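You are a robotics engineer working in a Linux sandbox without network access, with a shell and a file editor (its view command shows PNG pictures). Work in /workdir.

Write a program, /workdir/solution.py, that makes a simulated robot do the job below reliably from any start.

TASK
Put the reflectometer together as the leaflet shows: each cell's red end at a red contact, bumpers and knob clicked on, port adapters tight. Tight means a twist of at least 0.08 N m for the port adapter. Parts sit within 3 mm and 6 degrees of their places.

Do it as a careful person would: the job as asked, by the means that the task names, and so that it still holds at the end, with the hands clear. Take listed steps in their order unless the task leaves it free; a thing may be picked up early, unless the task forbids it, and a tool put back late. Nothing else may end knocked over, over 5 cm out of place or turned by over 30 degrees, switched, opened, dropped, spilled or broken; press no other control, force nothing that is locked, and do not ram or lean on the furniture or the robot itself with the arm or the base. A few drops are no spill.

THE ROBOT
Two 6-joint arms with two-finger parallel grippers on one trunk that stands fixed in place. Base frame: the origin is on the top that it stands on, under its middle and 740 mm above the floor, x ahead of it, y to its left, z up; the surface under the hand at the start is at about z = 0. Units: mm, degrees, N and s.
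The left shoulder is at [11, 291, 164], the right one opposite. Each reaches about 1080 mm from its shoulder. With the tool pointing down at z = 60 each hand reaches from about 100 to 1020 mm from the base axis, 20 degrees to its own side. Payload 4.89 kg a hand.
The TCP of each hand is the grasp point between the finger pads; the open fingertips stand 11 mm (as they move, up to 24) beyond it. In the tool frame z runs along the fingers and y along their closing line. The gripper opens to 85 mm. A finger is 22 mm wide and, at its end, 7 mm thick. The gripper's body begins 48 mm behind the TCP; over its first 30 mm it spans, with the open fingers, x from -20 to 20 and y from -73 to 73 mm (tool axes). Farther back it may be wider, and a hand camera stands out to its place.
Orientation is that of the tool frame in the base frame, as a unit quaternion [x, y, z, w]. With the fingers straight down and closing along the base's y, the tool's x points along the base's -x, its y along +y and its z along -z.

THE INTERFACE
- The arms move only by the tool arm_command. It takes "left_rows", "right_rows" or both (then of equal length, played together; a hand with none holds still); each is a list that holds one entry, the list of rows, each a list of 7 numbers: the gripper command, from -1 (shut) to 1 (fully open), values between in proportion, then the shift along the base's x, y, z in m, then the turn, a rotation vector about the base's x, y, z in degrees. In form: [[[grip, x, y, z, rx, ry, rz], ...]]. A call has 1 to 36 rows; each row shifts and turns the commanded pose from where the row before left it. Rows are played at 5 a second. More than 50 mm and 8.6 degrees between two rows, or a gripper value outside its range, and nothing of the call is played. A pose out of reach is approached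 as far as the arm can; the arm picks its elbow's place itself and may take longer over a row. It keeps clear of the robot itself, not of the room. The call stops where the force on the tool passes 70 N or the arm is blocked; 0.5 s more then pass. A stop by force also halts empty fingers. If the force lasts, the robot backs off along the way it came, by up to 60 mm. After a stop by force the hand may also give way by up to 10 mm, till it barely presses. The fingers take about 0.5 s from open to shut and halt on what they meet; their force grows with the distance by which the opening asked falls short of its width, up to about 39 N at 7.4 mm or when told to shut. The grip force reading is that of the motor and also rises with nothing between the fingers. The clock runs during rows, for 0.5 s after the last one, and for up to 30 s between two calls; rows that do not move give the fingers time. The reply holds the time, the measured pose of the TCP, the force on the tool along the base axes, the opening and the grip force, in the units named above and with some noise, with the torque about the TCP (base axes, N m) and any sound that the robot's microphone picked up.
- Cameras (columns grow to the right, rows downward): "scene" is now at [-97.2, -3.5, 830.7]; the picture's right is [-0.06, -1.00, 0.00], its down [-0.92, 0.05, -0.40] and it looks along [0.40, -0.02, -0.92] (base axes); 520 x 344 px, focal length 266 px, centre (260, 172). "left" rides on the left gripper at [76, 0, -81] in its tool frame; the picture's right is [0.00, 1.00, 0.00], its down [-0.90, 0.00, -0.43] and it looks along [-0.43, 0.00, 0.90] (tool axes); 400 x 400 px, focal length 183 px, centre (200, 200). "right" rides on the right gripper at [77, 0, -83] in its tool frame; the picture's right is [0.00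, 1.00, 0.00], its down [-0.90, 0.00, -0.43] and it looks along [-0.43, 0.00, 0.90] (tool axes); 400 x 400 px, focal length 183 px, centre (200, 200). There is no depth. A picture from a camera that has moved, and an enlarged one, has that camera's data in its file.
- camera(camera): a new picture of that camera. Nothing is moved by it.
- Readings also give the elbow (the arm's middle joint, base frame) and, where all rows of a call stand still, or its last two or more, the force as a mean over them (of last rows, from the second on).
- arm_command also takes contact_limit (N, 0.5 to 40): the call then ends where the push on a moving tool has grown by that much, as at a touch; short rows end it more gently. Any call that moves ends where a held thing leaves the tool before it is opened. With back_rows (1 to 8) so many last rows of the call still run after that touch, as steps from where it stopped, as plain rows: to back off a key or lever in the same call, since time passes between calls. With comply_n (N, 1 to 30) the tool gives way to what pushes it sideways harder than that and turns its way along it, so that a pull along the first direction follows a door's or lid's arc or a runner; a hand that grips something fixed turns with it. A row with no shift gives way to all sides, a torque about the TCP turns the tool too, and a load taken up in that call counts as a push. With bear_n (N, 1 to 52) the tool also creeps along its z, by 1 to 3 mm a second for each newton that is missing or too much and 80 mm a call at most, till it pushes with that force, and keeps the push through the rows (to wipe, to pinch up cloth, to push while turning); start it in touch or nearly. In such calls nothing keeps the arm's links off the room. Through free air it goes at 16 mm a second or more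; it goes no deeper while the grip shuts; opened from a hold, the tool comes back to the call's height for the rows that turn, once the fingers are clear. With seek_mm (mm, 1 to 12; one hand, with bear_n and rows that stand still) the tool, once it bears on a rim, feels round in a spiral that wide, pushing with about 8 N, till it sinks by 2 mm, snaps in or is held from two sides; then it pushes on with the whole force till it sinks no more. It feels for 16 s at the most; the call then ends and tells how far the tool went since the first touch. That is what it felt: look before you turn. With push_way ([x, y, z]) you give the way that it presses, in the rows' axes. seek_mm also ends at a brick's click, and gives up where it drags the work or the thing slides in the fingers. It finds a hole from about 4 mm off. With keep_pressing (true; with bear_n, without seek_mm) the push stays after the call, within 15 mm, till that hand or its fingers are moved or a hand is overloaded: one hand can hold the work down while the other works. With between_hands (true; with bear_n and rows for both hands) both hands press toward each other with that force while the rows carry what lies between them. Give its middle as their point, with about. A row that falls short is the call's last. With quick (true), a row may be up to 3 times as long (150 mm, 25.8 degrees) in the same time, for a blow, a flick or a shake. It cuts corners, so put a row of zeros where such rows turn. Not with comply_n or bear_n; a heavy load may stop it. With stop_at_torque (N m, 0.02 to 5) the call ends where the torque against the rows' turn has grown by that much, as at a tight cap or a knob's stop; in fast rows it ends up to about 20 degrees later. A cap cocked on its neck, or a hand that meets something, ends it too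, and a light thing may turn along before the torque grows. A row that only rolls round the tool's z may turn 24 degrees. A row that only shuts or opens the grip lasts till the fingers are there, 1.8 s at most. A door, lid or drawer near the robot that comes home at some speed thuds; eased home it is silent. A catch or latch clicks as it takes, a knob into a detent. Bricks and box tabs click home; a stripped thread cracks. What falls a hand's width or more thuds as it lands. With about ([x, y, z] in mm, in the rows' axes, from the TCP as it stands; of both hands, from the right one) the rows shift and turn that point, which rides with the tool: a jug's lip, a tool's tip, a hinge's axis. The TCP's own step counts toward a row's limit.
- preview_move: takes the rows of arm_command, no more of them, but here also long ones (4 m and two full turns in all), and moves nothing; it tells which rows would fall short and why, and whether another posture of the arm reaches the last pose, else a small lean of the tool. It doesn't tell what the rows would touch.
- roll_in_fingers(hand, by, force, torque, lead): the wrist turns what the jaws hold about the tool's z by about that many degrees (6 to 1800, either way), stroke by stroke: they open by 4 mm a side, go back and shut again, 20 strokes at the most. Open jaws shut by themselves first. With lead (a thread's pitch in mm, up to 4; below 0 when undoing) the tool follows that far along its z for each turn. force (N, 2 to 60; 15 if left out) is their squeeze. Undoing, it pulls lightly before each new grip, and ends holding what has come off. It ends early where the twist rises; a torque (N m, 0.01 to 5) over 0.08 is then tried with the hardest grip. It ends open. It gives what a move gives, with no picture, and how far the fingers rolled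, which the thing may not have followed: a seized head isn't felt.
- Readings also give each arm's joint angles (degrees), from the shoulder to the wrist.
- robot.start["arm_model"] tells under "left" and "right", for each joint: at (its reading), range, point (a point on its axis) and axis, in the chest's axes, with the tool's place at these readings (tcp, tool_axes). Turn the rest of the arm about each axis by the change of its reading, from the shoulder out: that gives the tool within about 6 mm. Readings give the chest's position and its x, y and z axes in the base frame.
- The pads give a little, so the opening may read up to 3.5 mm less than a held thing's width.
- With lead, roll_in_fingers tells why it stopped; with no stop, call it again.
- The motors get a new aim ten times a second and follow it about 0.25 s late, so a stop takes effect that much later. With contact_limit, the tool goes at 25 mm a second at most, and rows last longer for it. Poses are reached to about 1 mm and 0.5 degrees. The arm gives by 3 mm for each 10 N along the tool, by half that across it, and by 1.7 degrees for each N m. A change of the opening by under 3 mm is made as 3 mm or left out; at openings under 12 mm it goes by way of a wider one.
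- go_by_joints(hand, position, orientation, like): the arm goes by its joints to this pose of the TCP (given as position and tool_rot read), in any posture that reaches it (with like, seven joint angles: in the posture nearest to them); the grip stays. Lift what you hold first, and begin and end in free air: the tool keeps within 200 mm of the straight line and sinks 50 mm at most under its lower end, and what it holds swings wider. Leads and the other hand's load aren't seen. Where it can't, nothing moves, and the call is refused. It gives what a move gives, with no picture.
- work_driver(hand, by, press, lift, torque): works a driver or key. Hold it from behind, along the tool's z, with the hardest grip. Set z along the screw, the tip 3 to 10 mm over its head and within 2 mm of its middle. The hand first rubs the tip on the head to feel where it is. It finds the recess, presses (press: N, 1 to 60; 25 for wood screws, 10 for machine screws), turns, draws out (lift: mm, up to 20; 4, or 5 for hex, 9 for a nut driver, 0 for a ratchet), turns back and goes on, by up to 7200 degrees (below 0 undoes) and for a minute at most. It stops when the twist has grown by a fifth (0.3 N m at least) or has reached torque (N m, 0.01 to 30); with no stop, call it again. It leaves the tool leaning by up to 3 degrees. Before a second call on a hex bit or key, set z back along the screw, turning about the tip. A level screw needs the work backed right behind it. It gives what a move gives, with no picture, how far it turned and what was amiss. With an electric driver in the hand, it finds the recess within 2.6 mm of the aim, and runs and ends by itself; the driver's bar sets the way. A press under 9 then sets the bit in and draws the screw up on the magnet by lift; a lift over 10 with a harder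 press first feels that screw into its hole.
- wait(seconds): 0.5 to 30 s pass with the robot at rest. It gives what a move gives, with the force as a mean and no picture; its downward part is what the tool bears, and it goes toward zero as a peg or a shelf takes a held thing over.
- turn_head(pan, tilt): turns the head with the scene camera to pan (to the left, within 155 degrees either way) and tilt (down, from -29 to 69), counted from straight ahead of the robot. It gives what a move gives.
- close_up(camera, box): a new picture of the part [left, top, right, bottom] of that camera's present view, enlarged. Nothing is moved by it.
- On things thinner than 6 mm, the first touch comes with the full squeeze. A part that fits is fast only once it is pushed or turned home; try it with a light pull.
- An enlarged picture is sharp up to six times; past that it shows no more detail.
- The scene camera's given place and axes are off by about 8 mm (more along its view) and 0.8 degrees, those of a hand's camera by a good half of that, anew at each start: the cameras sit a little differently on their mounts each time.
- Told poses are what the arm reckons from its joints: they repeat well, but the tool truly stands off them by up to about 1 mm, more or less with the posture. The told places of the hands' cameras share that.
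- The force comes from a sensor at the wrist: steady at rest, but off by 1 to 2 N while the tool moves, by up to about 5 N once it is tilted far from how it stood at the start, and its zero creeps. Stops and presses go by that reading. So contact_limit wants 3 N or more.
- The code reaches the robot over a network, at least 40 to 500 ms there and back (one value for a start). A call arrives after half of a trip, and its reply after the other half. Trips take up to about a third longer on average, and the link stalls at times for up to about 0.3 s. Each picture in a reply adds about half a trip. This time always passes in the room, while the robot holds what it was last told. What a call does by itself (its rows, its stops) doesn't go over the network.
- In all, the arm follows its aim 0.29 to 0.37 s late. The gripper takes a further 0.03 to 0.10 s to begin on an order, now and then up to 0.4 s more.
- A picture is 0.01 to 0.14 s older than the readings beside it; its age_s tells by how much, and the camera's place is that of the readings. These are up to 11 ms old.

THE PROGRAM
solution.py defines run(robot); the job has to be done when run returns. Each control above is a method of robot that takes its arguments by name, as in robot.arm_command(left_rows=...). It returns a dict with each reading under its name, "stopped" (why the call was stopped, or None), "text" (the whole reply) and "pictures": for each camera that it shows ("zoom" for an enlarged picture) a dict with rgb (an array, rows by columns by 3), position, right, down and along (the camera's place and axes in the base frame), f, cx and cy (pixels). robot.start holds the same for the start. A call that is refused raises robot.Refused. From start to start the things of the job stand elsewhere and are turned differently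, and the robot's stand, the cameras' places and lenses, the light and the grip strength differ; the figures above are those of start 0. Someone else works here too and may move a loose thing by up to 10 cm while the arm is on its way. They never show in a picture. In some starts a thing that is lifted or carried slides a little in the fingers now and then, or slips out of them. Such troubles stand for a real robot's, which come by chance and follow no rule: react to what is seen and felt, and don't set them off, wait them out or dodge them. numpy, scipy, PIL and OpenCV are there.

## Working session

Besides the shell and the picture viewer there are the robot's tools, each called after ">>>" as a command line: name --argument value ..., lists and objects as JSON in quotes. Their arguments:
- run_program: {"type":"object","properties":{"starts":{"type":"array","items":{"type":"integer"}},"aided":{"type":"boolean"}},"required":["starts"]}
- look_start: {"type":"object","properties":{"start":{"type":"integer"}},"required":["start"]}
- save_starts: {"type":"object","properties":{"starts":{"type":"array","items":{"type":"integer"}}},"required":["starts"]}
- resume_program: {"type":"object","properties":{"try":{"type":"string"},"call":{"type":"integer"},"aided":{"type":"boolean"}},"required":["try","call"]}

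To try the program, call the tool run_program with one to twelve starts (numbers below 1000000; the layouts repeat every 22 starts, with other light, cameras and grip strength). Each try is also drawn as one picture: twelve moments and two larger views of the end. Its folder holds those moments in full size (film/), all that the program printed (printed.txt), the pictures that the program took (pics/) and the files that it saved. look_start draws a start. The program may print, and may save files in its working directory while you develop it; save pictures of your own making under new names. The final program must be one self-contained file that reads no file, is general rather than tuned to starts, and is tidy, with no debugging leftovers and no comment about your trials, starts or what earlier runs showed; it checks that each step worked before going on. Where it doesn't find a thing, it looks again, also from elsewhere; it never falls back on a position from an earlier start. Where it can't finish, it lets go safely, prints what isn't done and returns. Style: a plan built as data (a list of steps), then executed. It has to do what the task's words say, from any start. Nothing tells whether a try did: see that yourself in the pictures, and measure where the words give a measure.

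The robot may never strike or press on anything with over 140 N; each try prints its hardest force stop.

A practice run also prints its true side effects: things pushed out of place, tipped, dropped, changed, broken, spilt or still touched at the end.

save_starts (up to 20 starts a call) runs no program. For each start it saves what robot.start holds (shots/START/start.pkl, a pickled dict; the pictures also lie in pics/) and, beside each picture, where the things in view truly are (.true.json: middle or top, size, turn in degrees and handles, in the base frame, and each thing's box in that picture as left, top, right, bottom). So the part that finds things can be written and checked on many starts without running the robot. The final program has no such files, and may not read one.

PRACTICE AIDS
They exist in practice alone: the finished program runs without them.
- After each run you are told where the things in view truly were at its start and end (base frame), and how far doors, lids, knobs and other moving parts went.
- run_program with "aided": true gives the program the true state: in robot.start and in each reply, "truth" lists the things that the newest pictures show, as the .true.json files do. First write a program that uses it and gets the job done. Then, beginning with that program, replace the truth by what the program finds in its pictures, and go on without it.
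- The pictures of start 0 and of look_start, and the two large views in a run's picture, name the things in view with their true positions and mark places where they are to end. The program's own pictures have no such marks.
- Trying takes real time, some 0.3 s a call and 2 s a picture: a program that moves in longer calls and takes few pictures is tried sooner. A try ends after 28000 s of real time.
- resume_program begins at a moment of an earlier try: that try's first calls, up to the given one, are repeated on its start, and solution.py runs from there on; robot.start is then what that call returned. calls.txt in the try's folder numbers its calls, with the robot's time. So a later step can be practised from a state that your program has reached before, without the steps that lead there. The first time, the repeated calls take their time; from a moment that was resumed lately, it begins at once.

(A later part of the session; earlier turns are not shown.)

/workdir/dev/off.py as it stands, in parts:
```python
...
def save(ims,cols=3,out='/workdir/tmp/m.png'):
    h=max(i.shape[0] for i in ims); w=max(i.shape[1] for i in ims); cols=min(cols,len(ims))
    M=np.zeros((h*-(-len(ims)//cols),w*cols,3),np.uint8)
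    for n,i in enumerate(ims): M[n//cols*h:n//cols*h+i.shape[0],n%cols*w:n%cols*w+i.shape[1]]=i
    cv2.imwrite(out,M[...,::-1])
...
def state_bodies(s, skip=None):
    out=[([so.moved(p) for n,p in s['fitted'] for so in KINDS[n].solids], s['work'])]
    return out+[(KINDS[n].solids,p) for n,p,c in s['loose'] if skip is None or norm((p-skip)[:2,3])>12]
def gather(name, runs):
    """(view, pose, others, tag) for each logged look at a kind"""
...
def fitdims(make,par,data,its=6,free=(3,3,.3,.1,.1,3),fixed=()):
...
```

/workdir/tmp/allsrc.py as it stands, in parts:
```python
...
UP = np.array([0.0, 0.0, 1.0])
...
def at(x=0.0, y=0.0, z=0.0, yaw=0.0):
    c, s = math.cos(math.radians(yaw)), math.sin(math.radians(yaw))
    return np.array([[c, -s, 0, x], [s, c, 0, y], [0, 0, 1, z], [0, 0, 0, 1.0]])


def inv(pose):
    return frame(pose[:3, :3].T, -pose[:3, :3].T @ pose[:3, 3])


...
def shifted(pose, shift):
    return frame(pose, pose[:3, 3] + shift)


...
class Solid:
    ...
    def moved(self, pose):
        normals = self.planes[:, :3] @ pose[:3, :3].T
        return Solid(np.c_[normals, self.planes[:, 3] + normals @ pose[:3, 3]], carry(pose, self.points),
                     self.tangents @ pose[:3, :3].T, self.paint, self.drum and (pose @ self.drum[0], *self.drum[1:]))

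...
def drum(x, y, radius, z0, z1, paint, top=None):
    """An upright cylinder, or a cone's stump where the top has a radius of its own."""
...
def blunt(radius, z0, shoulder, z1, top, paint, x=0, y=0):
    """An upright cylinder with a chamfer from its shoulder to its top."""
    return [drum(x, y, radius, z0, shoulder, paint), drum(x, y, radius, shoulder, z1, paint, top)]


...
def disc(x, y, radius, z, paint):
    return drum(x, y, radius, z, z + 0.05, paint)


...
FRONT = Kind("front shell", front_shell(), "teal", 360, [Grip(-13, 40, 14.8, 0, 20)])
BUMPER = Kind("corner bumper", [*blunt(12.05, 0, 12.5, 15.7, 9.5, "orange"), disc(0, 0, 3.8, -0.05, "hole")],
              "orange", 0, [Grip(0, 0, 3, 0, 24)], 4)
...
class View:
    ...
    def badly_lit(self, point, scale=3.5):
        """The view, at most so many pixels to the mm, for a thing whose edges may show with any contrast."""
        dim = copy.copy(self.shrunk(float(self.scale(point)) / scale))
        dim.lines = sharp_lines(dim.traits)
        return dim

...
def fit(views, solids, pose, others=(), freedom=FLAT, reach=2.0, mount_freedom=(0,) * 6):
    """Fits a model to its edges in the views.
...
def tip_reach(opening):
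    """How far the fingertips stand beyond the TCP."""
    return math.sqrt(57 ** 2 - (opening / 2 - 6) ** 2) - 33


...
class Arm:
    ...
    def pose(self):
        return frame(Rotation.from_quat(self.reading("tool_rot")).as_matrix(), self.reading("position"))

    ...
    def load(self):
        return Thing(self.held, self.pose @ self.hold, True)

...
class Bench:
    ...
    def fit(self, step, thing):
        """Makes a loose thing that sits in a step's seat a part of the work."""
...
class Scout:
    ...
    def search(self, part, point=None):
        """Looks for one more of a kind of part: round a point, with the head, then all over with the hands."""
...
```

```bash
cd /workdir && cat > tmp/t38.py <<'E'
s=open('tmp/t37.py').read()
exec(s.split('with mp.Pool')[0])
exec('def cases'+open('tmp/t36.py').read().split('def cases')[1].split('def do')[0])
C=[c for c in cases() if re.search(sys.argv[1],pickle.load(open('%s/rec/%s.pkl'%c,'rb'))['held'])]
cases=lambda:C
exec('with mp.Pool'+s.split('with mp.Pool')[1])
E
python3 tmp/t38.py bumper | cut -c1-150 | sed 's/corner bu//' | awk -F'|' '{print $1 "|" $3}'
```

```text
025:22 0363 r  0.72 [-0.8 -0.1 -0.1] 0 | 0.88 [-2.4 -0.3  1.9] -2 proud 0.69
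025:22 0391 r  0.80 [-0.  -0.3  0.1] 0 | 0.89 [-1.  -0.2  1.5] -1 proud 0.52
025:22 0421 l  0.76 [-0.7 -1.1 -0.1] 0 | 0.85 [-1.  -1.2  0.2] -1 proud 0.06
025:22 0451 r  0.42 [0.6 0.1 0.1] 0 | 0.83 [-2.1 -0.7  4.5] 0 proud -0.50
025:23 0398 l  0.65 [-1.1  0.  -0.2] 0 | 0.77 [-2.6 -0.2  1.8] -2 proud 0.54
025:23 0427 l  0.63 [-0.3  0.1 -0. ] 0 | 0.82 [-1.4 -0.2  1.4] -1 proud 0.88
025:23 0455 l  0.65 [-0.6  0.3 -0.1] 0 | 0.84 [-1.6  0.7  1.1] -1 proud 0.07
025:23 0482 l  0.71 [ 0.1 -0.2  0.1] 0 | 0.89 [-0.9  0.1  1.7] -0 proud -0.15
025:25 0355 r  0.76 [-0.1 -0.   0. ] 0 | 0.91 [-1.3 -0.1  1.3] -1 proud 7.38 sought 0.08
025:25 0386 r  0.90 [-0.4  0.2 -0. ] 0 | 0.90 [-0.2  0.2 -0.2] -0 proud 9.62 sought 0.02
025:25 0414 r  0.74 [ 0.  -0.2  0.1] 0 | 0.89 [-1.6 -0.4  2.1] -1 proud 10.07 sought 0.47
025:25 0444 r  0.75 [ 0.1 -0.4  0.1] 0 | 0.87 [-1.1 -0.7  1.7] -2 proud 0.05
025:27 0360 l  0.83 [-0.1  0.2  0. ] 0 | 0.94 [-1.4  0.2  1.6] -2 proud 0.18
025:27 0387 l  0.59 [0.8 0.1 0.2] 0 | 0.88 [-1.8 -0.2  4.2] -1 proud 11.06 sought 2.36
025:27 0415 l  0.77 [ 0.  -0.2  0.1] 0 | 0.89 [-1.2  0.1  1.9] -0 proud 0.66
025:27 0445 r  0.63 [ 0.4 -0.4  0.1] 0 | 0.84 [-2.3  0.1  4.1] -2 proud 10.92 sought 2.42
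025:28 0421 r  0.74 [-0.6  0.3 -0.1] 0 | 0.94 [-2.7  0.5  2.4] -2 proud 0.49
025:28 0448 r  0.80 [-0.5  0.4 -0. ] 0 | 0.90 [-1.9  0.5  1.7] -2 proud 0.26
025:28 0475 r  0.80 [ 0.1 -0.3  0.1] 0 | 0.89 [-1.3 -0.5  1.8] -1 proud 6.92 sought 0.02
025:28 0504 r  0.62 [-0.2 -0.4 -0. ] 0 | 0.82 [-2.1 -0.9  2.2] -2 proud 0.33
025:30 0362 r  0.77 [0.2 0.4 0.1] 0 | 0.85 [-1.4  0.2  2.6] -1 proud 7.31 sought 0.11
025:30 0392 r  0.66 [-0.4  0.1 -0.1] 0 | 0.86 [-2.7 -0.1  2.8] -0 proud 7.41 sought 0.31
025:30 0421 r  0.68 [-0.9 -0.1 -0.2] 0 | 0.88 [-2.6 -0.4  1.8] -2 proud 0.15
025:30 0448 r  0.63 [0.1 0.6 0.1] 0 | 0.85 [-2.   0.2  2.8] 0 proud 0.19
025:39 0394 r  0.68 [-0.6  0.1 -0.1] 0 | 0.90 [-2.2  0.2  1.9] 0 proud 0.34
025:39 0423 r  0.76 [-0.   0.4  0.1] 0 | 0.90 [-1.5  0.5  2.1] -1 proud 0.07
025:39 0450 r  0.73 [-0.1  0.   0. ] 0 | 0.86 [-1.7 -0.3  2.3] -1 proud 0.10
025:39 0478 r  0.77 [-0.1  0.1  0. ] 0 | 0.89 [-0.9 -0.3  1.2] -1 proud 0.66
025:42 0358 l  0.60 [-0.7  0.2 -0.1] 0 | 0.85 [-2.   0.4  1.1] -1 proud -0.03
025:42 0385 l  0.71 [-0.4 -0.  -0.1] 0 | 0.83 [-1.   0.6  0.6] -1 proud 7.57 sought 0.27
025:42 0415 l  0.85 [ 0.9 -0.2  0.2] 0 | 0.90 [ 0.3 -0.3  1.2] -1 proud -0.12
025:42 0442 l  0.89 [-0.2  0.1  0. ] 0 | 0.92 [-0.9  0.2  0.8] -1 proud -0.47
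025:46 0356 l  0.76 [ 0.  -0.1  0. ] 0 | 0.90 [-1.5 -0.2  2. ] -0 proud 0.03
025:46 0384 l  0.81 [-0.3 -0.3 -0. ] 0 | 0.92 [-1.4 -0.2  1.4] -1 proud 7.20 sought 0.20
025:46 0414 l  0.65 [ 0.3 -0.9  0.1] 0 | 0.83 [-0.2 -1.2  0.9] -1 proud 0.35
025:46 0442 l  0.32 [0.6 0.2 0.1] 0 | 0.84 [-2.1  0.1  5.4] -1 proud 6.94 sought -2.66
025:48 0358 l  0.81 [-0.4  0.1 -0. ] 0 | 0.87 [-1.2  0.1  0.8] -1 proud 0.16
025:48 0386 l  0.68 [-0.4 -0.6 -0. ] 0 | 0.84 [-2.  -0.3  2.1] -1 proud 0.30
025:48 0414 l  0.76 [-0.1  0.7  0. ] 0 | 0.92 [-2.   1.   2.4] -1 proud 0.45
025:48 0442 l  0.71 [-0.1  0.5  0. ] 0 | 0.82 [-0.9  0.9  0.9] -1 proud 0.45
025:51 0360 l  0.67 [-0.1 -0.3  0. ] 0 | 0.91 [-3. -0.  3.] -2 proud 0.20
025:51 0390 l  0.61 [-1.1 -0.1 -0.2] 0 | 0.92 [-2.6 -0.1  1.5] -0 proud 0.62
025:51 0418 l  0.63 [-0.   0.6  0. ] 0 | 0.77 [-1.2  1.   1.5] 0 proud -0.13
025:51 0450 r  0.64 [ 0.1 -0.4  0.1] 0 | 0.81 [-1.2 -0.8  2. ] -1 proud 0.45
025:53 0532 l  0.73 [ 0.3 -0.1  0.1] 0 | 0.84 [-0.5 -0.4  1.3] -1 proud 8.24 sought -0.16
025:53 0564 r  0.70 [-0.3 -0.3 -0. ] 0 | 0.82 [-1.8  0.1  1.9] -1 proud 8.21 sought 0.11
025:53 0594 r  0.71 [0.1 0.2 0.1] 0 | 0.84 [-1.5 -0.1  2.2] -2 proud -0.07
025:53 0623 r  0.68 [-0.5 -0.4 -0.1] 0 | 0.88 [-2.7 -0.9  2.6] -2 proud 4.75 sought 0.35
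032:0 0613 r  0.59 [-0.3  0.3 -0. ] 0 | 0.88 [-2.9  0.1  3. ] -2 proud 7.10 sought -2.50
032:0 0646 r  0.69 [-0.  -0.1  0.1] 0 | 0.88 [-1.6  0.2  2.2] -2 proud 0.02
032:0 0676 l  0.69 [ 0.2 -0.2  0.1] 0 | 0.78 [-0.4 -0.8  0.9] -1 proud 0.04
032:0 0709 r  0.65 [-0.5  0.4 -0.1] 0 | 0.85 [-1.3  0.9  0.8] -1 proud 0.39
032:1 0462 l  0.66 [ 0.1 -0.1  0.1] 0 | 0.86 [-1.4 -0.4  1.6] -1 proud 0.64
032:1 0489 l  0.57 [-0.5 -0.4 -0.1] 0 | 0.88 [-2.9 -0.8  2.3] -1 proud 6.22 sought -0.58
032:1 0520 l  0.77 [ 0.3 -0.8  0.1] 0 | 0.93 [-0.8 -1.   1.1] -1 proud -0.26
032:1 0574 l  0.62 [ 0.4 -0.4  0.1] 0 | 0.90 [-0.9 -0.8  1.3] -2 proud 7.68 sought 0.38
032:11 0396 l  0.65 [ 0.5 -0.3  0.1] 0 | 0.84 [-0.6 -0.8  1.8] -0 proud 8.44 sought 0.74
032:11 0426 l  0.69 [-0.4 -0.5 -0.1] 0 | 0.79 [-2.  -1.   1.8] -3 proud -0.07
032:11 0452 l  0.53 [ 0.  -0.5  0. ] 0 | 0.75 [-1.3 -1.   2.1] -1 set down DROPPED
032:11 0557 r  0.69 [-0.3 -0.2 -0. ] 0 | 0.88 [-2.1 -0.3  2.2] -1 proud 0.48
032:2 0469 l  0.68 [-0.2 -0.1  0. ] 0 | 0.90 [-1.7 -0.   1.8] -0 proud 0.17
032:2 0519 l  0.90 [-0.8 -0.2 -0.1] 0 | 0.91 [-1.4 -0.1  0.7] -2 proud -0.44
032:2 0546 l  0.55 [-1.1 -0.4 -0.2] 0 | 0.87 [-3.3 -0.7  2. ] -2 proud 6.23 sought -1.47
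032:2 0578 l  0.15 [ 0. -0. -0.] 0 | 0.82 [-2.9 -0.6 -3.3] 0 proud 5.33 sought -1.37
032:4 0497 l  0.74 [-1.  -0.4 -0.1] 0 | 0.90 [-2.4 -0.5  1.4] -3 proud 0.07
032:4 0545 l  0.75 [-0.3 -0.3 -0. ] 0 | 0.89 [-1.5 -0.4  1.5] -1 proud 0.64
032:4 0573 l  0.80 [0.4 0.1 0.2] 0 | 0.87 [-0.6  0.1  1.8] -1 proud 0.27
032:4 0621 l  0.61 [-0.4  0.2 -0. ] 0 | 0.66 [-1.7 -0.1  1.6] 0 proud 0.91
032:5 0620 l  0.87 [ 0.  -0.3  0.1] 0 | 0.94 [-1.2 -0.3  1.7] -1 proud 0.14
032:5 0738 l  0.72 [0.2 0.2 0.1] 0 | 0.92 [-1.   0.5  1.7] -1 proud 0.29
032:5 0768 r  0.77 [ 0.  -0.6  0.1] 0 | 0.82 [-0.8 -0.7  1.4] -1 proud 0.07
032:6 0518 r  0.57 [-0.6 -0.3 -0.1] 0 | 0.89 [-3.1 -0.4  3. ] -2 proud 7.15 sought -2.55
032:6 0703 r  0.77 [-0.4 -0.  -0. ] 0 | 0.85 [-1.3  0.   1.4] -1 proud 0.44
032:9 0504 l  0.68 [-0.8 -0.8 -0.1] 0 | 0.85 [-1.6 -0.6  0.5] -1 proud 0.27
032:9 0534 r  0.84 [-0.1 -0.8  0.1] 0 | 0.88 [-0.8 -0.8  0.9] -1 proud 0.03
032:9 0563 r  0.70 [-0.7 -0.4 -0.1] 0 | 0.93 [-2.8 -0.4  2.1] -2 proud 0.47
032:9 0592 r  0.81 [ 0.2 -0.4  0.1] 0 | 0.83 [-0.2 -0.3  0.9] -1 proud 0.41
```

```bash
cd /workdir && cat > tmp/t39.py <<'E'
exec(open('dev/off.py').read())
runs=[r[5:] for r in sorted(glob.glob('runs/025_*'))]
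data=gather('corner bumper',runs)
make=lambda p,kn:blunt(p['r'],0,p['sh'],p['z1'],p['top'],'orange')
par=dict(r=12.05,sh=12.5,z1=15.7,top=9.5)
hand=[(v.badly_lit(p[:3,3]),p,o,k,t) for v,p,o,k,t in data if t=='in'][::3]
p,ims=fitdims(make,par,hand,free=(3,3,.1,.1,.1,0))
p2,ims2=fitdims(make,par,[d for d in data if d[4]=='in'][::3],free=(3,3,.1,.1,.1,0))
fitdims(make,par,[d for d in data if d[4]=='sighted'][::3],free=(3,3,.1,.1,.1,0))
save([cv2.resize(i,(400,400),interpolation=cv2.INTER_CUBIC) for i in ims[:6]],3)
E
python3 tmp/t39.py
```

```text
support [0.87 0.62 0.83 0.88 0.97 0.76 0.86 0.9  0.86 0.9  0.89 0.89 0.86 0.83 0.76 0.85] dz [ 0. -0.  0.  0.  0. -0.  0. -0.  0.  0. -0.  0.  0.  0.  0.  0.]
r=11.70, sh=12.75?, z1=15.50, top=9.45
support [0.78 0.57 0.77 0.85 0.81 0.59 0.76 0.82 0.82 0.7  0.83 0.86 0.78 0.87 0.68 0.77] dz [ 0.   -0.01  0.01  0.01  0.01 -0.01 -0.   -0.01  0.    0.01 -0.    0.01  0.01  0.   -0.    0.  ]
r=11.70, sh=12.73, z1=15.78, top=9.39
support [0.86 0.92 0.93 0.91 0.92 0.94 0.94 0.94 0.93 0.92 0.86 0.93 0.94 0.92 0.89 0.95] dz [-0.    0.   -0.01 -0.   -0.   -0.    0.01  0.01  0.    0.    0.01 -0.01 -0.   -0.    0.01 -0.01]
r=12.10, sh=11.98?, z1=14.63?, top=9.55
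```

View /workdir/tmp/m.png

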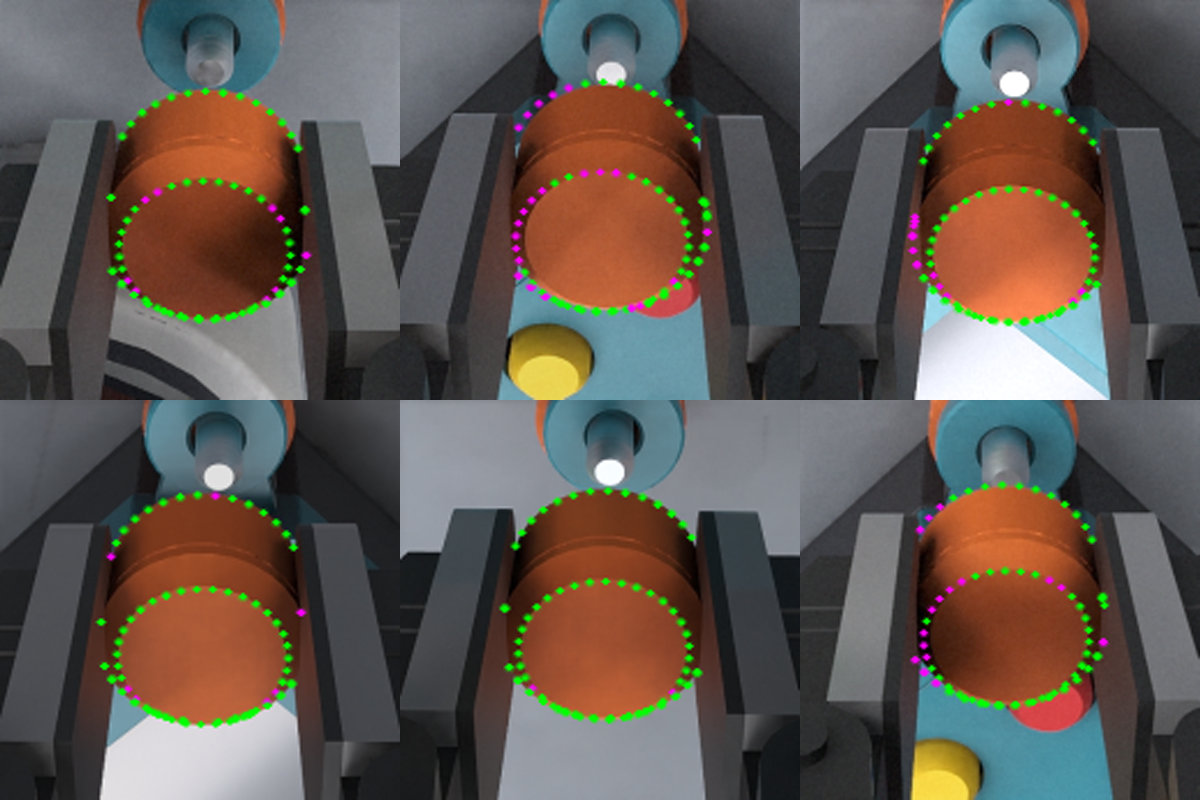

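```bash
cd /workdir && cat > tmp/t39.py <<'E'
exec(open('dev/off.py').read())
runs=[r[5:] for r in sorted(glob.glob('runs/025_*'))]
allims=[]
for name,make,par,k in (
 ('corner bumper',lambda p,kn:[drum(0,0,p['r0'],0,p['sh'],'orange',p['r']),drum(0,0,p['r'],p['sh'],p['z1'],'orange',p['top'])],dict(r0=11.7,r=12.05,sh=12.7,z1=15.6,top=9.45),2),
 ('jog knob',lambda p,kn:[drum(0,0,p['r0'],0,p['sh'],'knob',p['r']),drum(0,0,p['r'],p['sh'],p['z1'],'knob',p['top'])],dict(r0=11.8,r=11.8,sh=12.5,z1=14.3,top=10.4),1),
 ('port adapter',lambda p,kn:[drum(0, 0, p['r0'], 0, p['sh'], "steel", p['r']), *blunt(p['n'], p['sh'], p['z1']-.8, p['z1'], p['top'], "chrome"), disc(0, 0, p['h'], p['z1'], "finger")],dict(r0=9.9,r=9.55,sh=12,n=5,z1=19,top=4.4,h=1.7),1),
 ('key cap',lambda p,kn:[drum(0, 0, p['r0'], 0, p['f'], kn.split()[0], p['r1']), *blunt(p['r'], p['f'], p['sh'], p['z1'], p['top'], kn.split()[0])],dict(r0=9.1,f=2.7,r1=8.9,r=7.05,sh=16.4,z1=19,top=5.3),2),
 ):
    data=gather(name,runs); print(name,par)
    hand=[(v.badly_lit(p[:3,3]),p,o,k,t) for v,p,o,k,t in data if t=='in'][::k]
    hand=[h for h in hand if fit([h[0]],make(par,h[3]),h[1],h[2],(1,1,.4,0,0,0)).support>.55]
    p,ims=fitdims(make,par,hand,free=(3,3,.1,.1,.1,0)); allims+=ims[:3]
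save([cv2.resize(i,(300,300),interpolation=cv2.INTER_CUBIC) for i in allims[3:]],3)
E
python3 tmp/t39.py | sed 's/ dz.*//' | grep -v '^ '; for k in knob adapter; do python3 tmp/t38.py $k | cut -c1-150 | awk -F'|' '{print $1 "|" $3}'; done
```

```text
corner bumper {'r0': 11.7, 'r': 12.05, 'sh': 12.7, 'z1': 15.6, 'top': 9.45}
support [0.89 0.9  0.79 0.88 0.89 0.91 0.91 0.88 0.91 0.9  0.88 0.9  0.87 0.81 0.92 0.87 0.81 0.88 0.89 0.89 0.81 0.87 0.86 0.84]
r0=11.34, r=11.02, sh=14.35, z1=16.15, top=9.37
jog knob {'r0': 11.8, 'r': 11.8, 'sh': 12.5, 'z1': 14.3, 'top': 10.4}
support [0.87 0.91 0.75 0.89 0.86 0.85 0.83 0.86 0.74 0.92 0.95 0.93 0.86]
r0=11.73, r=11.79, sh=12.86?, z1=14.45?, top=10.41
port adapter {'r0': 9.9, 'r': 9.55, 'sh': 12, 'n': 5, 'z1': 19, 'top': 4.4, 'h': 1.7}
support [0.97 0.95 0.96 0.98 0.88 0.91 0.88 0.77 0.92 0.91 0.9  0.83 0.93 0.92 0.97 0.78 0.79 0.99 0.88 0.88 0.83 0.97 0.91]
r0=9.75, r=9.43, sh=11.75?, n=5.03, z1=18.77?, top=4.44, h=1.94
key cap {'r0': 9.1, 'f': 2.7, 'r1': 8.9, 'r': 7.05, 'sh': 16.4, 'z1': 19, 'top': 5.3}
support [0.81 0.77 0.76 0.8  0.85 0.74 0.84 0.87 0.81 0.85 0.8  0.64 0.86 0.79 0.78 0.8  0.72 0.79 0.76 0.8  0.78 0.83 0.86 0.71 0.86]
r0=8.95?, f=2.41?, r1=8.30, r=6.59, sh=17.25?, z1=18.92?, top=5.27
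025:22 0555 l jog knob 0.87 [-0.8  0.7 -0.1] 0 | 0.85 [-0.8  0.7 -0.3] -0 proud -0.62
025:23 0580 r jog knob 0.93 [-0.2 -0.9 -0.1] 0 | 0.93 [ 0.4 -1.  -0.9] -1 proud -0.36
025:25 0541 r jog knob 0.73 [-0.6  0.1 -0.1] 0 | 0.75 [-1.   0.1  0.2] -0 proud -1.01
025:27 0543 r jog knob 0.85 [0.2 0.7 0. ] 0 | 0.86 [-0.   0.7  0.4] -0 proud -0.69
025:28 0618 r jog knob 0.79 [-0.5  0.  -0.2] 0 | 0.82 [-0.2 -0.  -0.6] 0 proud 7.34 sought -0.76
025:30 0544 r jog knob 0.89 [-0.2 -0.8 -0.1] 0 | 0.90 [ 0.2 -0.8 -0.6] -0 proud -1.26
025:42 0540 r jog knob 0.78 [-0.2 -0.3 -0. ] 0 | 0.77 [-0.4 -0.2  0.3] -0 proud -0.74
025:46 0545 r jog knob 0.92 [-0.4  0.5 -0.1] 0 | 0.94 [-0.6  0.5  0.1] -0 proud -0.45
025:48 0544 r jog knob 0.93 [-0.6 -0.1 -0.2] 0 | 0.96 [-0.6 -0.  -0.1] -2 proud 7.60 sought -0.60
025:51 0543 r jog knob 0.94 [-0.3 -1.  -0.2] 0 | 0.93 [ 0.3 -1.1 -1. ] 0 proud -0.88
025:53 0721 r jog knob 0.85 [-0.4  0.4 -0.1] 0 | 0.88 [-0.3  0.3 -0.2] -0 proud -0.02
032:1 0704 r jog knob 0.80 [-0.2  0.4 -0. ] 0 | 0.86 [-0.5  0.6  0.3] -1 proud 0.20
032:5 0883 r jog knob 0.72 [-0.5 -0.3 -0.1] 0 | 0.67 [-0.2 -0.4 -0.6] -0 DROPPED set down
032:6 0879 r jog knob 0.84 [-0.  -0.8  0. ] 0 | 0.85 [-0.1 -0.7  0.2] -1 proud 0.51
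025:22 0481 r port adap 0.97 [ 0.4 -0.3  0.1] 0 | 0.98 [ 0.2 -0.3  0.3] -1 proud 0.17
025:22 0517 r port adap 0.93 [ 0.2 -0.2  0.1] 0 | 0.93 [-0.1 -0.2  0.4] -1 proud 0.21
025:23 0510 l port adap 0.97 [-0.5  0.8 -0. ] 0 | 0.97 [-0.8  0.7  0.3] -0 proud 0.08
025:23 0546 r port adap 0.98 [-0.5 -1.2 -0.1] 0 | 1.00 [-0.8 -1.1  0.2] -1 proud 0.31
025:25 0474 r port adap 0.87 [-0.1 -0.4  0. ] 0 | 0.87 [-0.2 -0.4  0.2] -0 proud 0.12
025:25 0507 r port adap 0.85 [-0.1 -0.9  0. ] 0 | 0.86 [-0.2 -0.9  0.1] -1 proud 0.22
025:27 0475 r port adap 0.89 [-0.1 -0.2  0.1] 0 | 0.90 [-0.6 -0.2  0.7] -0 proud 0.90
025:27 0510 r port adap 0.72 [-0.1 -0.4  0. ] 0 | 0.75 [-0.4 -0.4  0.4] -1 proud 0.45
025:28 0532 r port adap 0.88 [ 0.3 -0.3  0.2] 0 | 0.92 [-1.  -0.3  1.8] -0 proud 0.44
025:28 0566 r port adap 0.85 [-0.1  0.1  0. ] 0 | 0.84 [-0.3  0.1  0.3] -1 proud 0.37
025:30 0478 r port adap 0.77 [-0.5 -0.1 -0. ] 0 | 0.81 [-1.1 -0.1  0.6] -1 proud 0.39
025:30 0511 r port adap 0.81 [ 0.4 -0.5  0.1] 0 | 0.84 [ 0.1 -0.5  0.5] -1 proud 0.22
025:42 0475 r port adap 0.90 [ 0.1 -0.2  0.1] 0 | 0.92 [-1.  -0.1  1.4] -0 proud 0.84
025:42 0508 r port adap 0.98 [ 0.1 -0.3  0.1] 0 | 0.98 [-0.8 -0.2  1.1] -0 proud 0.47
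025:46 0478 r port adap 0.73 [-0.6  0.4 -0.1] 0 | 0.75 [-0.8  0.3  0.1] -0 proud 0.45
025:46 0510 r port adap 0.75 [-0.4  0.5  0. ] 0 | 0.77 [-1.3  0.5  1.1] -1 proud 0.33
025:48 0474 r port adap 0.97 [-0.3  0.  -0. ] 0 | 0.99 [-0.5  0.1  0.1] -1 proud 0.21
025:48 0508 r port adap 0.85 [-0.   0.1  0.1] 0 | 0.89 [-1.3  0.   1.7] -1 proud 0.80
025:51 0478 r port adap 0.89 [ 0.8 -0.7  0.2] 0 | 0.87 [ 0.4 -0.7  0.6] -1 proud 0.18
025:51 0511 r port adap 0.78 [ 0.4 -0.8  0.1] 0 | 0.81 [ 0.2 -0.8  0.3] -1 proud 0.19
025:53 0652 r port adap 0.94 [-0.1  0.1  0. ] 0 | 0.97 [-0.8  0.1  0.8] -1 proud 0.18
025:53 0685 r port adap 0.91 [0.2 0.1 0.1] 0 | 0.92 [-0.2  0.1  0.5] -1 proud 0.37
032:0 0736 r port adap 0.79 [-0.3  0.4  0. ] 0 | 0.79 [-1.2  0.4  1.1] 0 proud 0.35
032:0 0792 r port adap 0.84 [0.2 0.6 0.1] 0 | 0.88 [-1.7  0.7  2.6] 0 proud 0.74
032:1 0603 l port adap 0.79 [-0.7 -0.4 -0.1] 0 | 0.78 [-1.8 -0.4  0.9] 0 proud 0.59
032:1 0642 r port adap 0.95 [-0.1  0.3  0.1] 0 | 0.97 [-0.6  0.3  0.6] -1 proud 0.72
032:11 0641 r port adap 0.90 [-0.  -0.6  0. ] 0 | 0.90 [-0.3 -0.6  0.3] -1 proud 0.29
032:2 0657 r port adap 0.90 [-0.3 -0.6  0. ] 0 | 0.93 [-1.1 -0.7  1.1] -1 proud 0.02
032:2 0808 l port adap 0.76 [-0.6  0.7 -0.1] 0 | 0.80 [-1.5  0.7  0.8] -1 proud 0.61
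032:4 0836 r port adap 0.87 [ 0.3 -0.6  0.1] 0 | 0.85 [ 0.  -0.6  0.5] -1 proud 0.33
032:5 0797 r port adap 0.88 [ 0.2 -0.4  0.1] 0 | 0.85 [-0.2 -0.5  0.6] -0 proud 0.27
032:5 0851 r port adap 0.85 [-0.6 -0.3 -0.1] 0 | 0.83 [-0.8 -0.3  0.1] -0 proud -0.22
032:6 0752 r port adap 0.84 [-0.9 -0.6 -0.1] 0 | 0.87 [-1.2 -0.6  0.1] -1 proud 0.55
032:6 0785 r port adap 0.91 [-0.2 -0.5 -0. ] 0 | 0.90 [-0.2 -0.5 -0. ] -0 DROPPED proud 0.69
032:6 0823 r port adap 0.86 [-0.6  0.3 -0.1] 0 | 0.89 [-0.9  0.4  0.2] -1 proud 0.69
032:9 0640 r port adap 0.92 [ 0.  -0.6  0. ] 0 | 0.95 [-1.  -0.6  1.2] -1 proud -0.13
032:9 0674 r port adap 0.85 [-0.3 -0.7  0. ] 0 | 0.89 [-0.8 -0.8  0.4] -2 proud 0.35
```

View /workdir/tmp/m.png

```text
The path /workdir/tmp/m.png does not exist. Please provide a valid path.
```

```bash
cd /workdir && cat > tmp/t40.py <<'E'
exec(open('dev/off.py').read())
exec('def cases'+open('tmp/t36.py').read().split('def cases')[1].split('def do')[0])
M={'old':BUMPER.solids,'a':[drum(0,0,11.7,0,12.7,'orange',12.05),drum(0,0,12.05,12.7,15.5,'orange',9.45)],'b':blunt(11.75,0,12.7,15.5,9.45,'orange'),'c':blunt(12,0,12,15,9.45,'orange')}
S={k:[] for k in M}
for c in cases():
    v,d=load('%s/rec/%s.pkl'%c)
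    if d['held']!='corner bumper': continue
    w=24;pads=at(z=tip_reach(w)-6);o=state_bodies(d['state']); pose=d['tool']@pads; b=v.badly_lit(pose[:3,3])
    L=open(c[0]+'/log.txt').read().split('fit/'+c[1])[-1]; L=L.split('\n===')[0]
    m=re.search(r'\nsought \S+ True \[(\S+) (\S+)\]',L); out=''
    for k,so in M.items():
        f=fit([b],[s.moved(inv(pads)@d['hold']) for s in so],pose,o,(0.8,1,.4,0,0,0)); p=(inv(pose)@f.pose)[:2,3]; S[k].append([f.support,*p])
        out+=' %s %.2f %s'%(k,f.support,np.round(p,1))
    if m: print(c[0][5:],c[1],'seek in tool',np.round(np.array([float(m[1]),float(m[2]),0])@d['tool'][:3,:2],1),out)
for k in S: print(k,np.median(S[k],0),np.std(S[k],0),np.sort(np.array(S[k])[:,0])[:10])
E
python3 tmp/t40.py
```

```text
025_start25 0355 seek in tool [-1.7 -0.6]  old 0.76 [-0.1 -0. ] a 0.92 [-0.3 -0.1] b 0.91 [-0.3 -0.1] c 0.90 [-0.5 -0.1]
025_start25 0386 seek in tool [-1.   1.3]  old 0.90 [-0.4  0.2] a 0.92 [-0.4  0.2] b 0.90 [-0.4  0.2] c 0.89 [-0.6  0.1]
025_start25 0414 seek in tool [-0.6 -2.2]  old 0.74 [ 0.  -0.2] a 0.82 [-0.  -0.5] b 0.92 [-0.1 -0.4] c 0.89 [-0.3 -0.5]
025_start27 0387 seek in tool [1.8 0.1]  old 0.59 [0.8 0.1] a 0.58 [ 0.8 -0. ] b 0.78 [1.  0.1] c 0.69 [0.6 0.2]
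025_start27 0445 seek in tool [ 1.8 -0.2]  old 0.63 [ 0.4 -0.4] a 0.67 [ 0.5 -0.5] b 0.78 [ 0.4 -0.3] c 0.65 [ 0.1 -0.3]
025_start28 0475 seek in tool [1.3 1.2]  old 0.80 [ 0.1 -0.3] a 0.86 [ 0.1 -0.5] b 0.87 [ 0.1 -0.5] c 0.89 [-0.2 -0.5]
025_start30 0362 seek in tool [-0.1  1.7]  old 0.77 [0.2 0.4] a 0.66 [0.4 0.4] b 0.85 [0.3 0.2] c 0.76 [0.  0.3]
025_start30 0392 seek in tool [-0.5  1.9]  old 0.66 [-0.4  0.1] a 0.66 [-0.5  0.2] b 0.89 [-0.6  0. ] c 0.84 [-0.8 -0.2]
025_start42 0385 seek in tool [0.9 0.8]  old 0.71 [-0.4 -0. ] a 0.68 [-0.4  0.1] b 0.85 [-0.5  0.3] c 0.67 [-0.7  0.3]
025_start46 0384 seek in tool [0.4 1.2]  old 0.81 [-0.3 -0.3] a 0.80 [-0.3 -0.1] b 0.93 [-0.4 -0.1] c 0.84 [-0.5 -0.2]
025_start46 0442 seek in tool [-2.1 -0.4]  old 0.32 [0.6 0.2] a 0.44 [1.3 0.5] b 0.71 [1.6 0.7] c 0.49 [0.8 0.3]
025_start53 0532 seek in tool [-0.9  1.4]  old 0.73 [ 0.3 -0.1] a 0.83 [ 0.4 -0.3] b 0.86 [ 0.4 -0.1] c 0.82 [-0.  -0.3]
025_start53 0564 seek in tool [-0.1 -2. ]  old 0.70 [-0.3 -0.3] a 0.75 [-0.3 -0.2] b 0.84 [-0.4  0.1] c 0.82 [-0.5  0.1]
025_start53 0623 seek in tool [ 1.6 -1.1]  old 0.68 [-0.5 -0.4] a 0.65 [-0.6 -0.5] b 0.82 [-0.7 -0.7] c 0.70 [-0.8 -0.6]
032_start0 0613 seek in tool [-1.5  0.7]  old 0.59 [-0.3  0.3] a 0.72 [-0.5  0.3] b 0.87 [-0.5 -0. ] c 0.75 [-0.7  0.3]
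032_start1 0489 seek in tool [-1.7 -0.4]  old 0.57 [-0.5 -0.4] a 0.72 [-0.8 -0.3] b 0.79 [-0.8 -0.4] c 0.84 [-1.1 -0.6]
032_start1 0574 seek in tool [ 1.8 -0.4]  old 0.62 [ 0.4 -0.4] a 0.76 [ 0.1 -0.4] b 0.83 [ 0.1 -0.6] c 0.75 [-0.1 -0.5]
032_start11 0396 seek in tool [0.4 0.5]  old 0.65 [ 0.5 -0.3] a 0.70 [ 0.6 -0.4] b 0.77 [ 0.5 -0.6] c 0.74 [ 0.3 -0.5]
032_start11 0452 seek in tool [2.2 1.3]  old 0.53 [ 0.  -0.5] a 0.71 [ 0.2 -0.8] b 0.73 [ 0.  -0.9] c 0.64 [-0.1 -0.7]
032_start2 0546 seek in tool [-1.9 -0.2]  old 0.55 [-1.1 -0.4] a 0.60 [-1.3 -0.3] b 0.80 [-1.3 -0.6] c 0.73 [-1.6 -0.4]
032_start2 0578 seek in tool [-2.   0.4]  old 0.15 [ 0. -0.] a 0.15 [-0.3 -0.3] b 0.14 [0.2 0. ] c 0.16 [0.2 0. ]
032_start6 0518 seek in tool [-2.7 -0.2]  old 0.57 [-0.6 -0.3] a 0.86 [-0.8 -0.4] b 0.83 [-0.8 -0.5] c 0.82 [-1.  -0.3]
old [ 0.7  -0.12 -0.09] [0.12 0.43 0.36] [0.15 0.32 0.42 0.53 0.55 0.57 0.57 0.59 0.59 0.6 ]
a [ 0.77 -0.21 -0.16] [0.12 0.52 0.44] [0.15 0.44 0.49 0.55 0.58 0.59 0.6  0.63 0.63 0.65]
b [ 0.85 -0.19 -0.14] [0.1  0.54 0.45] [0.14 0.58 0.7  0.71 0.73 0.73 0.74 0.77 0.77 0.77]
c [ 0.79 -0.43 -0.16] [0.11 0.5  0.43] [0.16 0.49 0.55 0.62 0.64 0.64 0.65 0.67 0.67 0.69]
```

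```bash
cd /workdir && cat > tmp/t41.py <<'E'
exec(open('dev/off.py').read())
runs=[r[5:] for r in sorted(glob.glob('runs/025_*'))]
data=gather('corner bumper',runs)
for r,sh,z1 in ((12.05,12.5,15.7),(11.75,12.7,15.5),(11.85,12.7,15.3),(11.9,12.5,15.2),(11.85,12.5,15.1)):
    so=blunt(r,0,sh,z1,9.45,'orange'); print(r,sh,z1)
    for tag in ('sighted','in','inspect'):
        F=[(fit([v.badly_lit(p[:3,3]) if t=='in' else v],so,shifted(p,UP*1.2*(t=='inspect')),o if t!='inspect' else o[:1],(2,2,.3,0,0,0),2.5),p) for v,p,o,k,t in data if t==tag]
        s=np.array([f.support for f,p in F]); print('  ',tag,round(np.median(s),2),np.sort(s)[:6])
E
python3 tmp/t41.py
```

```text
12.05 12.5 15.7
   sighted 0.93 [0.86 0.86 0.86 0.86 0.89 0.89]
   in 0.77 [0.44 0.53 0.55 0.6  0.6  0.66]
   inspect 0.84 [0.8  0.8  0.81 0.81 0.81 0.81]
11.75 12.7 15.5
   sighted 0.64 [0.49 0.51 0.51 0.54 0.57 0.57]
   in 0.87 [0.61 0.67 0.73 0.75 0.77 0.78]
   inspect 0.64 [0.53 0.54 0.55 0.55 0.55 0.57]
11.85 12.7 15.3
   sighted 0.93 [0.83 0.86 0.86 0.86 0.89 0.89]
   in 0.84 [0.58 0.63 0.66 0.67 0.69 0.69]
   inspect 0.85 [0.69 0.71 0.72 0.75 0.76 0.78]
11.9 12.5 15.2
   sighted 0.93 [0.86 0.86 0.86 0.86 0.89 0.89]
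   in 0.83 [0.55 0.62 0.68 0.69 0.69 0.72]
   inspect 0.86 [0.66 0.7  0.74 0.79 0.8  0.81]
11.85 12.5 15.1
   sighted 0.93 [0.69 0.83 0.86 0.86 0.87 0.87]
   in 0.84 [0.61 0.64 0.67 0.68 0.7  0.73]
   inspect 0.84 [0.61 0.66 0.67 0.68 0.69 0.69]
```

```bash
cd /workdir && sed -i 's/^for r,sh,z1 in.*/for r,z0,sh,z1 in ((12,0.6,12.5,15.5),(12,1,12.5,15.7),(11.95,1,12.7,16),(11.9,.5,12.7,15.7),(11.9,.8,12.7,15.7)):/; s/so=blunt(r,0,sh,z1,9.45,.orange.); print(r,sh,z1)/so=blunt(r,z0,sh,z1,9.45,"orange"); print(r,z0,sh,z1)/' tmp/t41.py; python3 tmp/t41.py; grep -h "^pressed" runs/025*/log.txt | awk '{print $NF}' | tr -d ']' | sort -n | tr '\n' ' '
```

```text
12 0.6 12.5 15.5
   sighted 0.93 [0.86 0.86 0.86 0.86 0.89 0.89]
   in 0.79 [0.54 0.6  0.65 0.67 0.69 0.7 ]
   inspect 0.85 [0.77 0.79 0.81 0.81 0.82 0.82]
12 1 12.5 15.7
   sighted 0.93 [0.86 0.86 0.86 0.86 0.89 0.89]
   in 0.82 [0.6  0.67 0.7  0.7  0.71 0.71]
   inspect 0.78 [0.65 0.68 0.68 0.68 0.7  0.7 ]
11.95 1 12.7 16
   sighted 0.93 [0.86 0.86 0.86 0.86 0.89 0.89]
   in 0.83 [0.52 0.63 0.68 0.69 0.73 0.73]
   inspect 0.78 [0.63 0.65 0.66 0.69 0.69 0.7 ]
11.9 0.5 12.7 15.7
   sighted 0.93 [0.86 0.86 0.86 0.86 0.89 0.89]
   in 0.82 [0.51 0.6  0.67 0.69 0.69 0.7 ]
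   inspect 0.82 [0.7  0.71 0.72 0.73 0.74 0.75]
11.9 0.8 12.7 15.7
   sighted 0.93 [0.86 0.86 0.86 0.86 0.89 0.89]
   in 0.83 [0.55 0.63 0.67 0.67 0.69 0.72]
   inspect 0.75 [0.63 0.65 0.68 0.68 0.69 0.69]
-0.56 -0.23 -0.15 -0.14 -0.13 -0.10 -0.07 -0.05 -0.02 -0.01 0.01 0.01 0.06 0.12 0.13 0.13 0.15 0.16 0.18 0.18 0.19 0.20 0.21 0.21 0.23 0.27 0.31 0.31 0.32 0.34 0.36 0.36 0.41 0.41 0.41 0.41 0.43 0.45 0.45 0.46 0.46 0.48 0.48 0.48 0.52 0.52 0.57 0.62 0.64 0.64 0.65 0.68 0.68 0.70 0.73 0.75 0.76 0.78 0.82 
```

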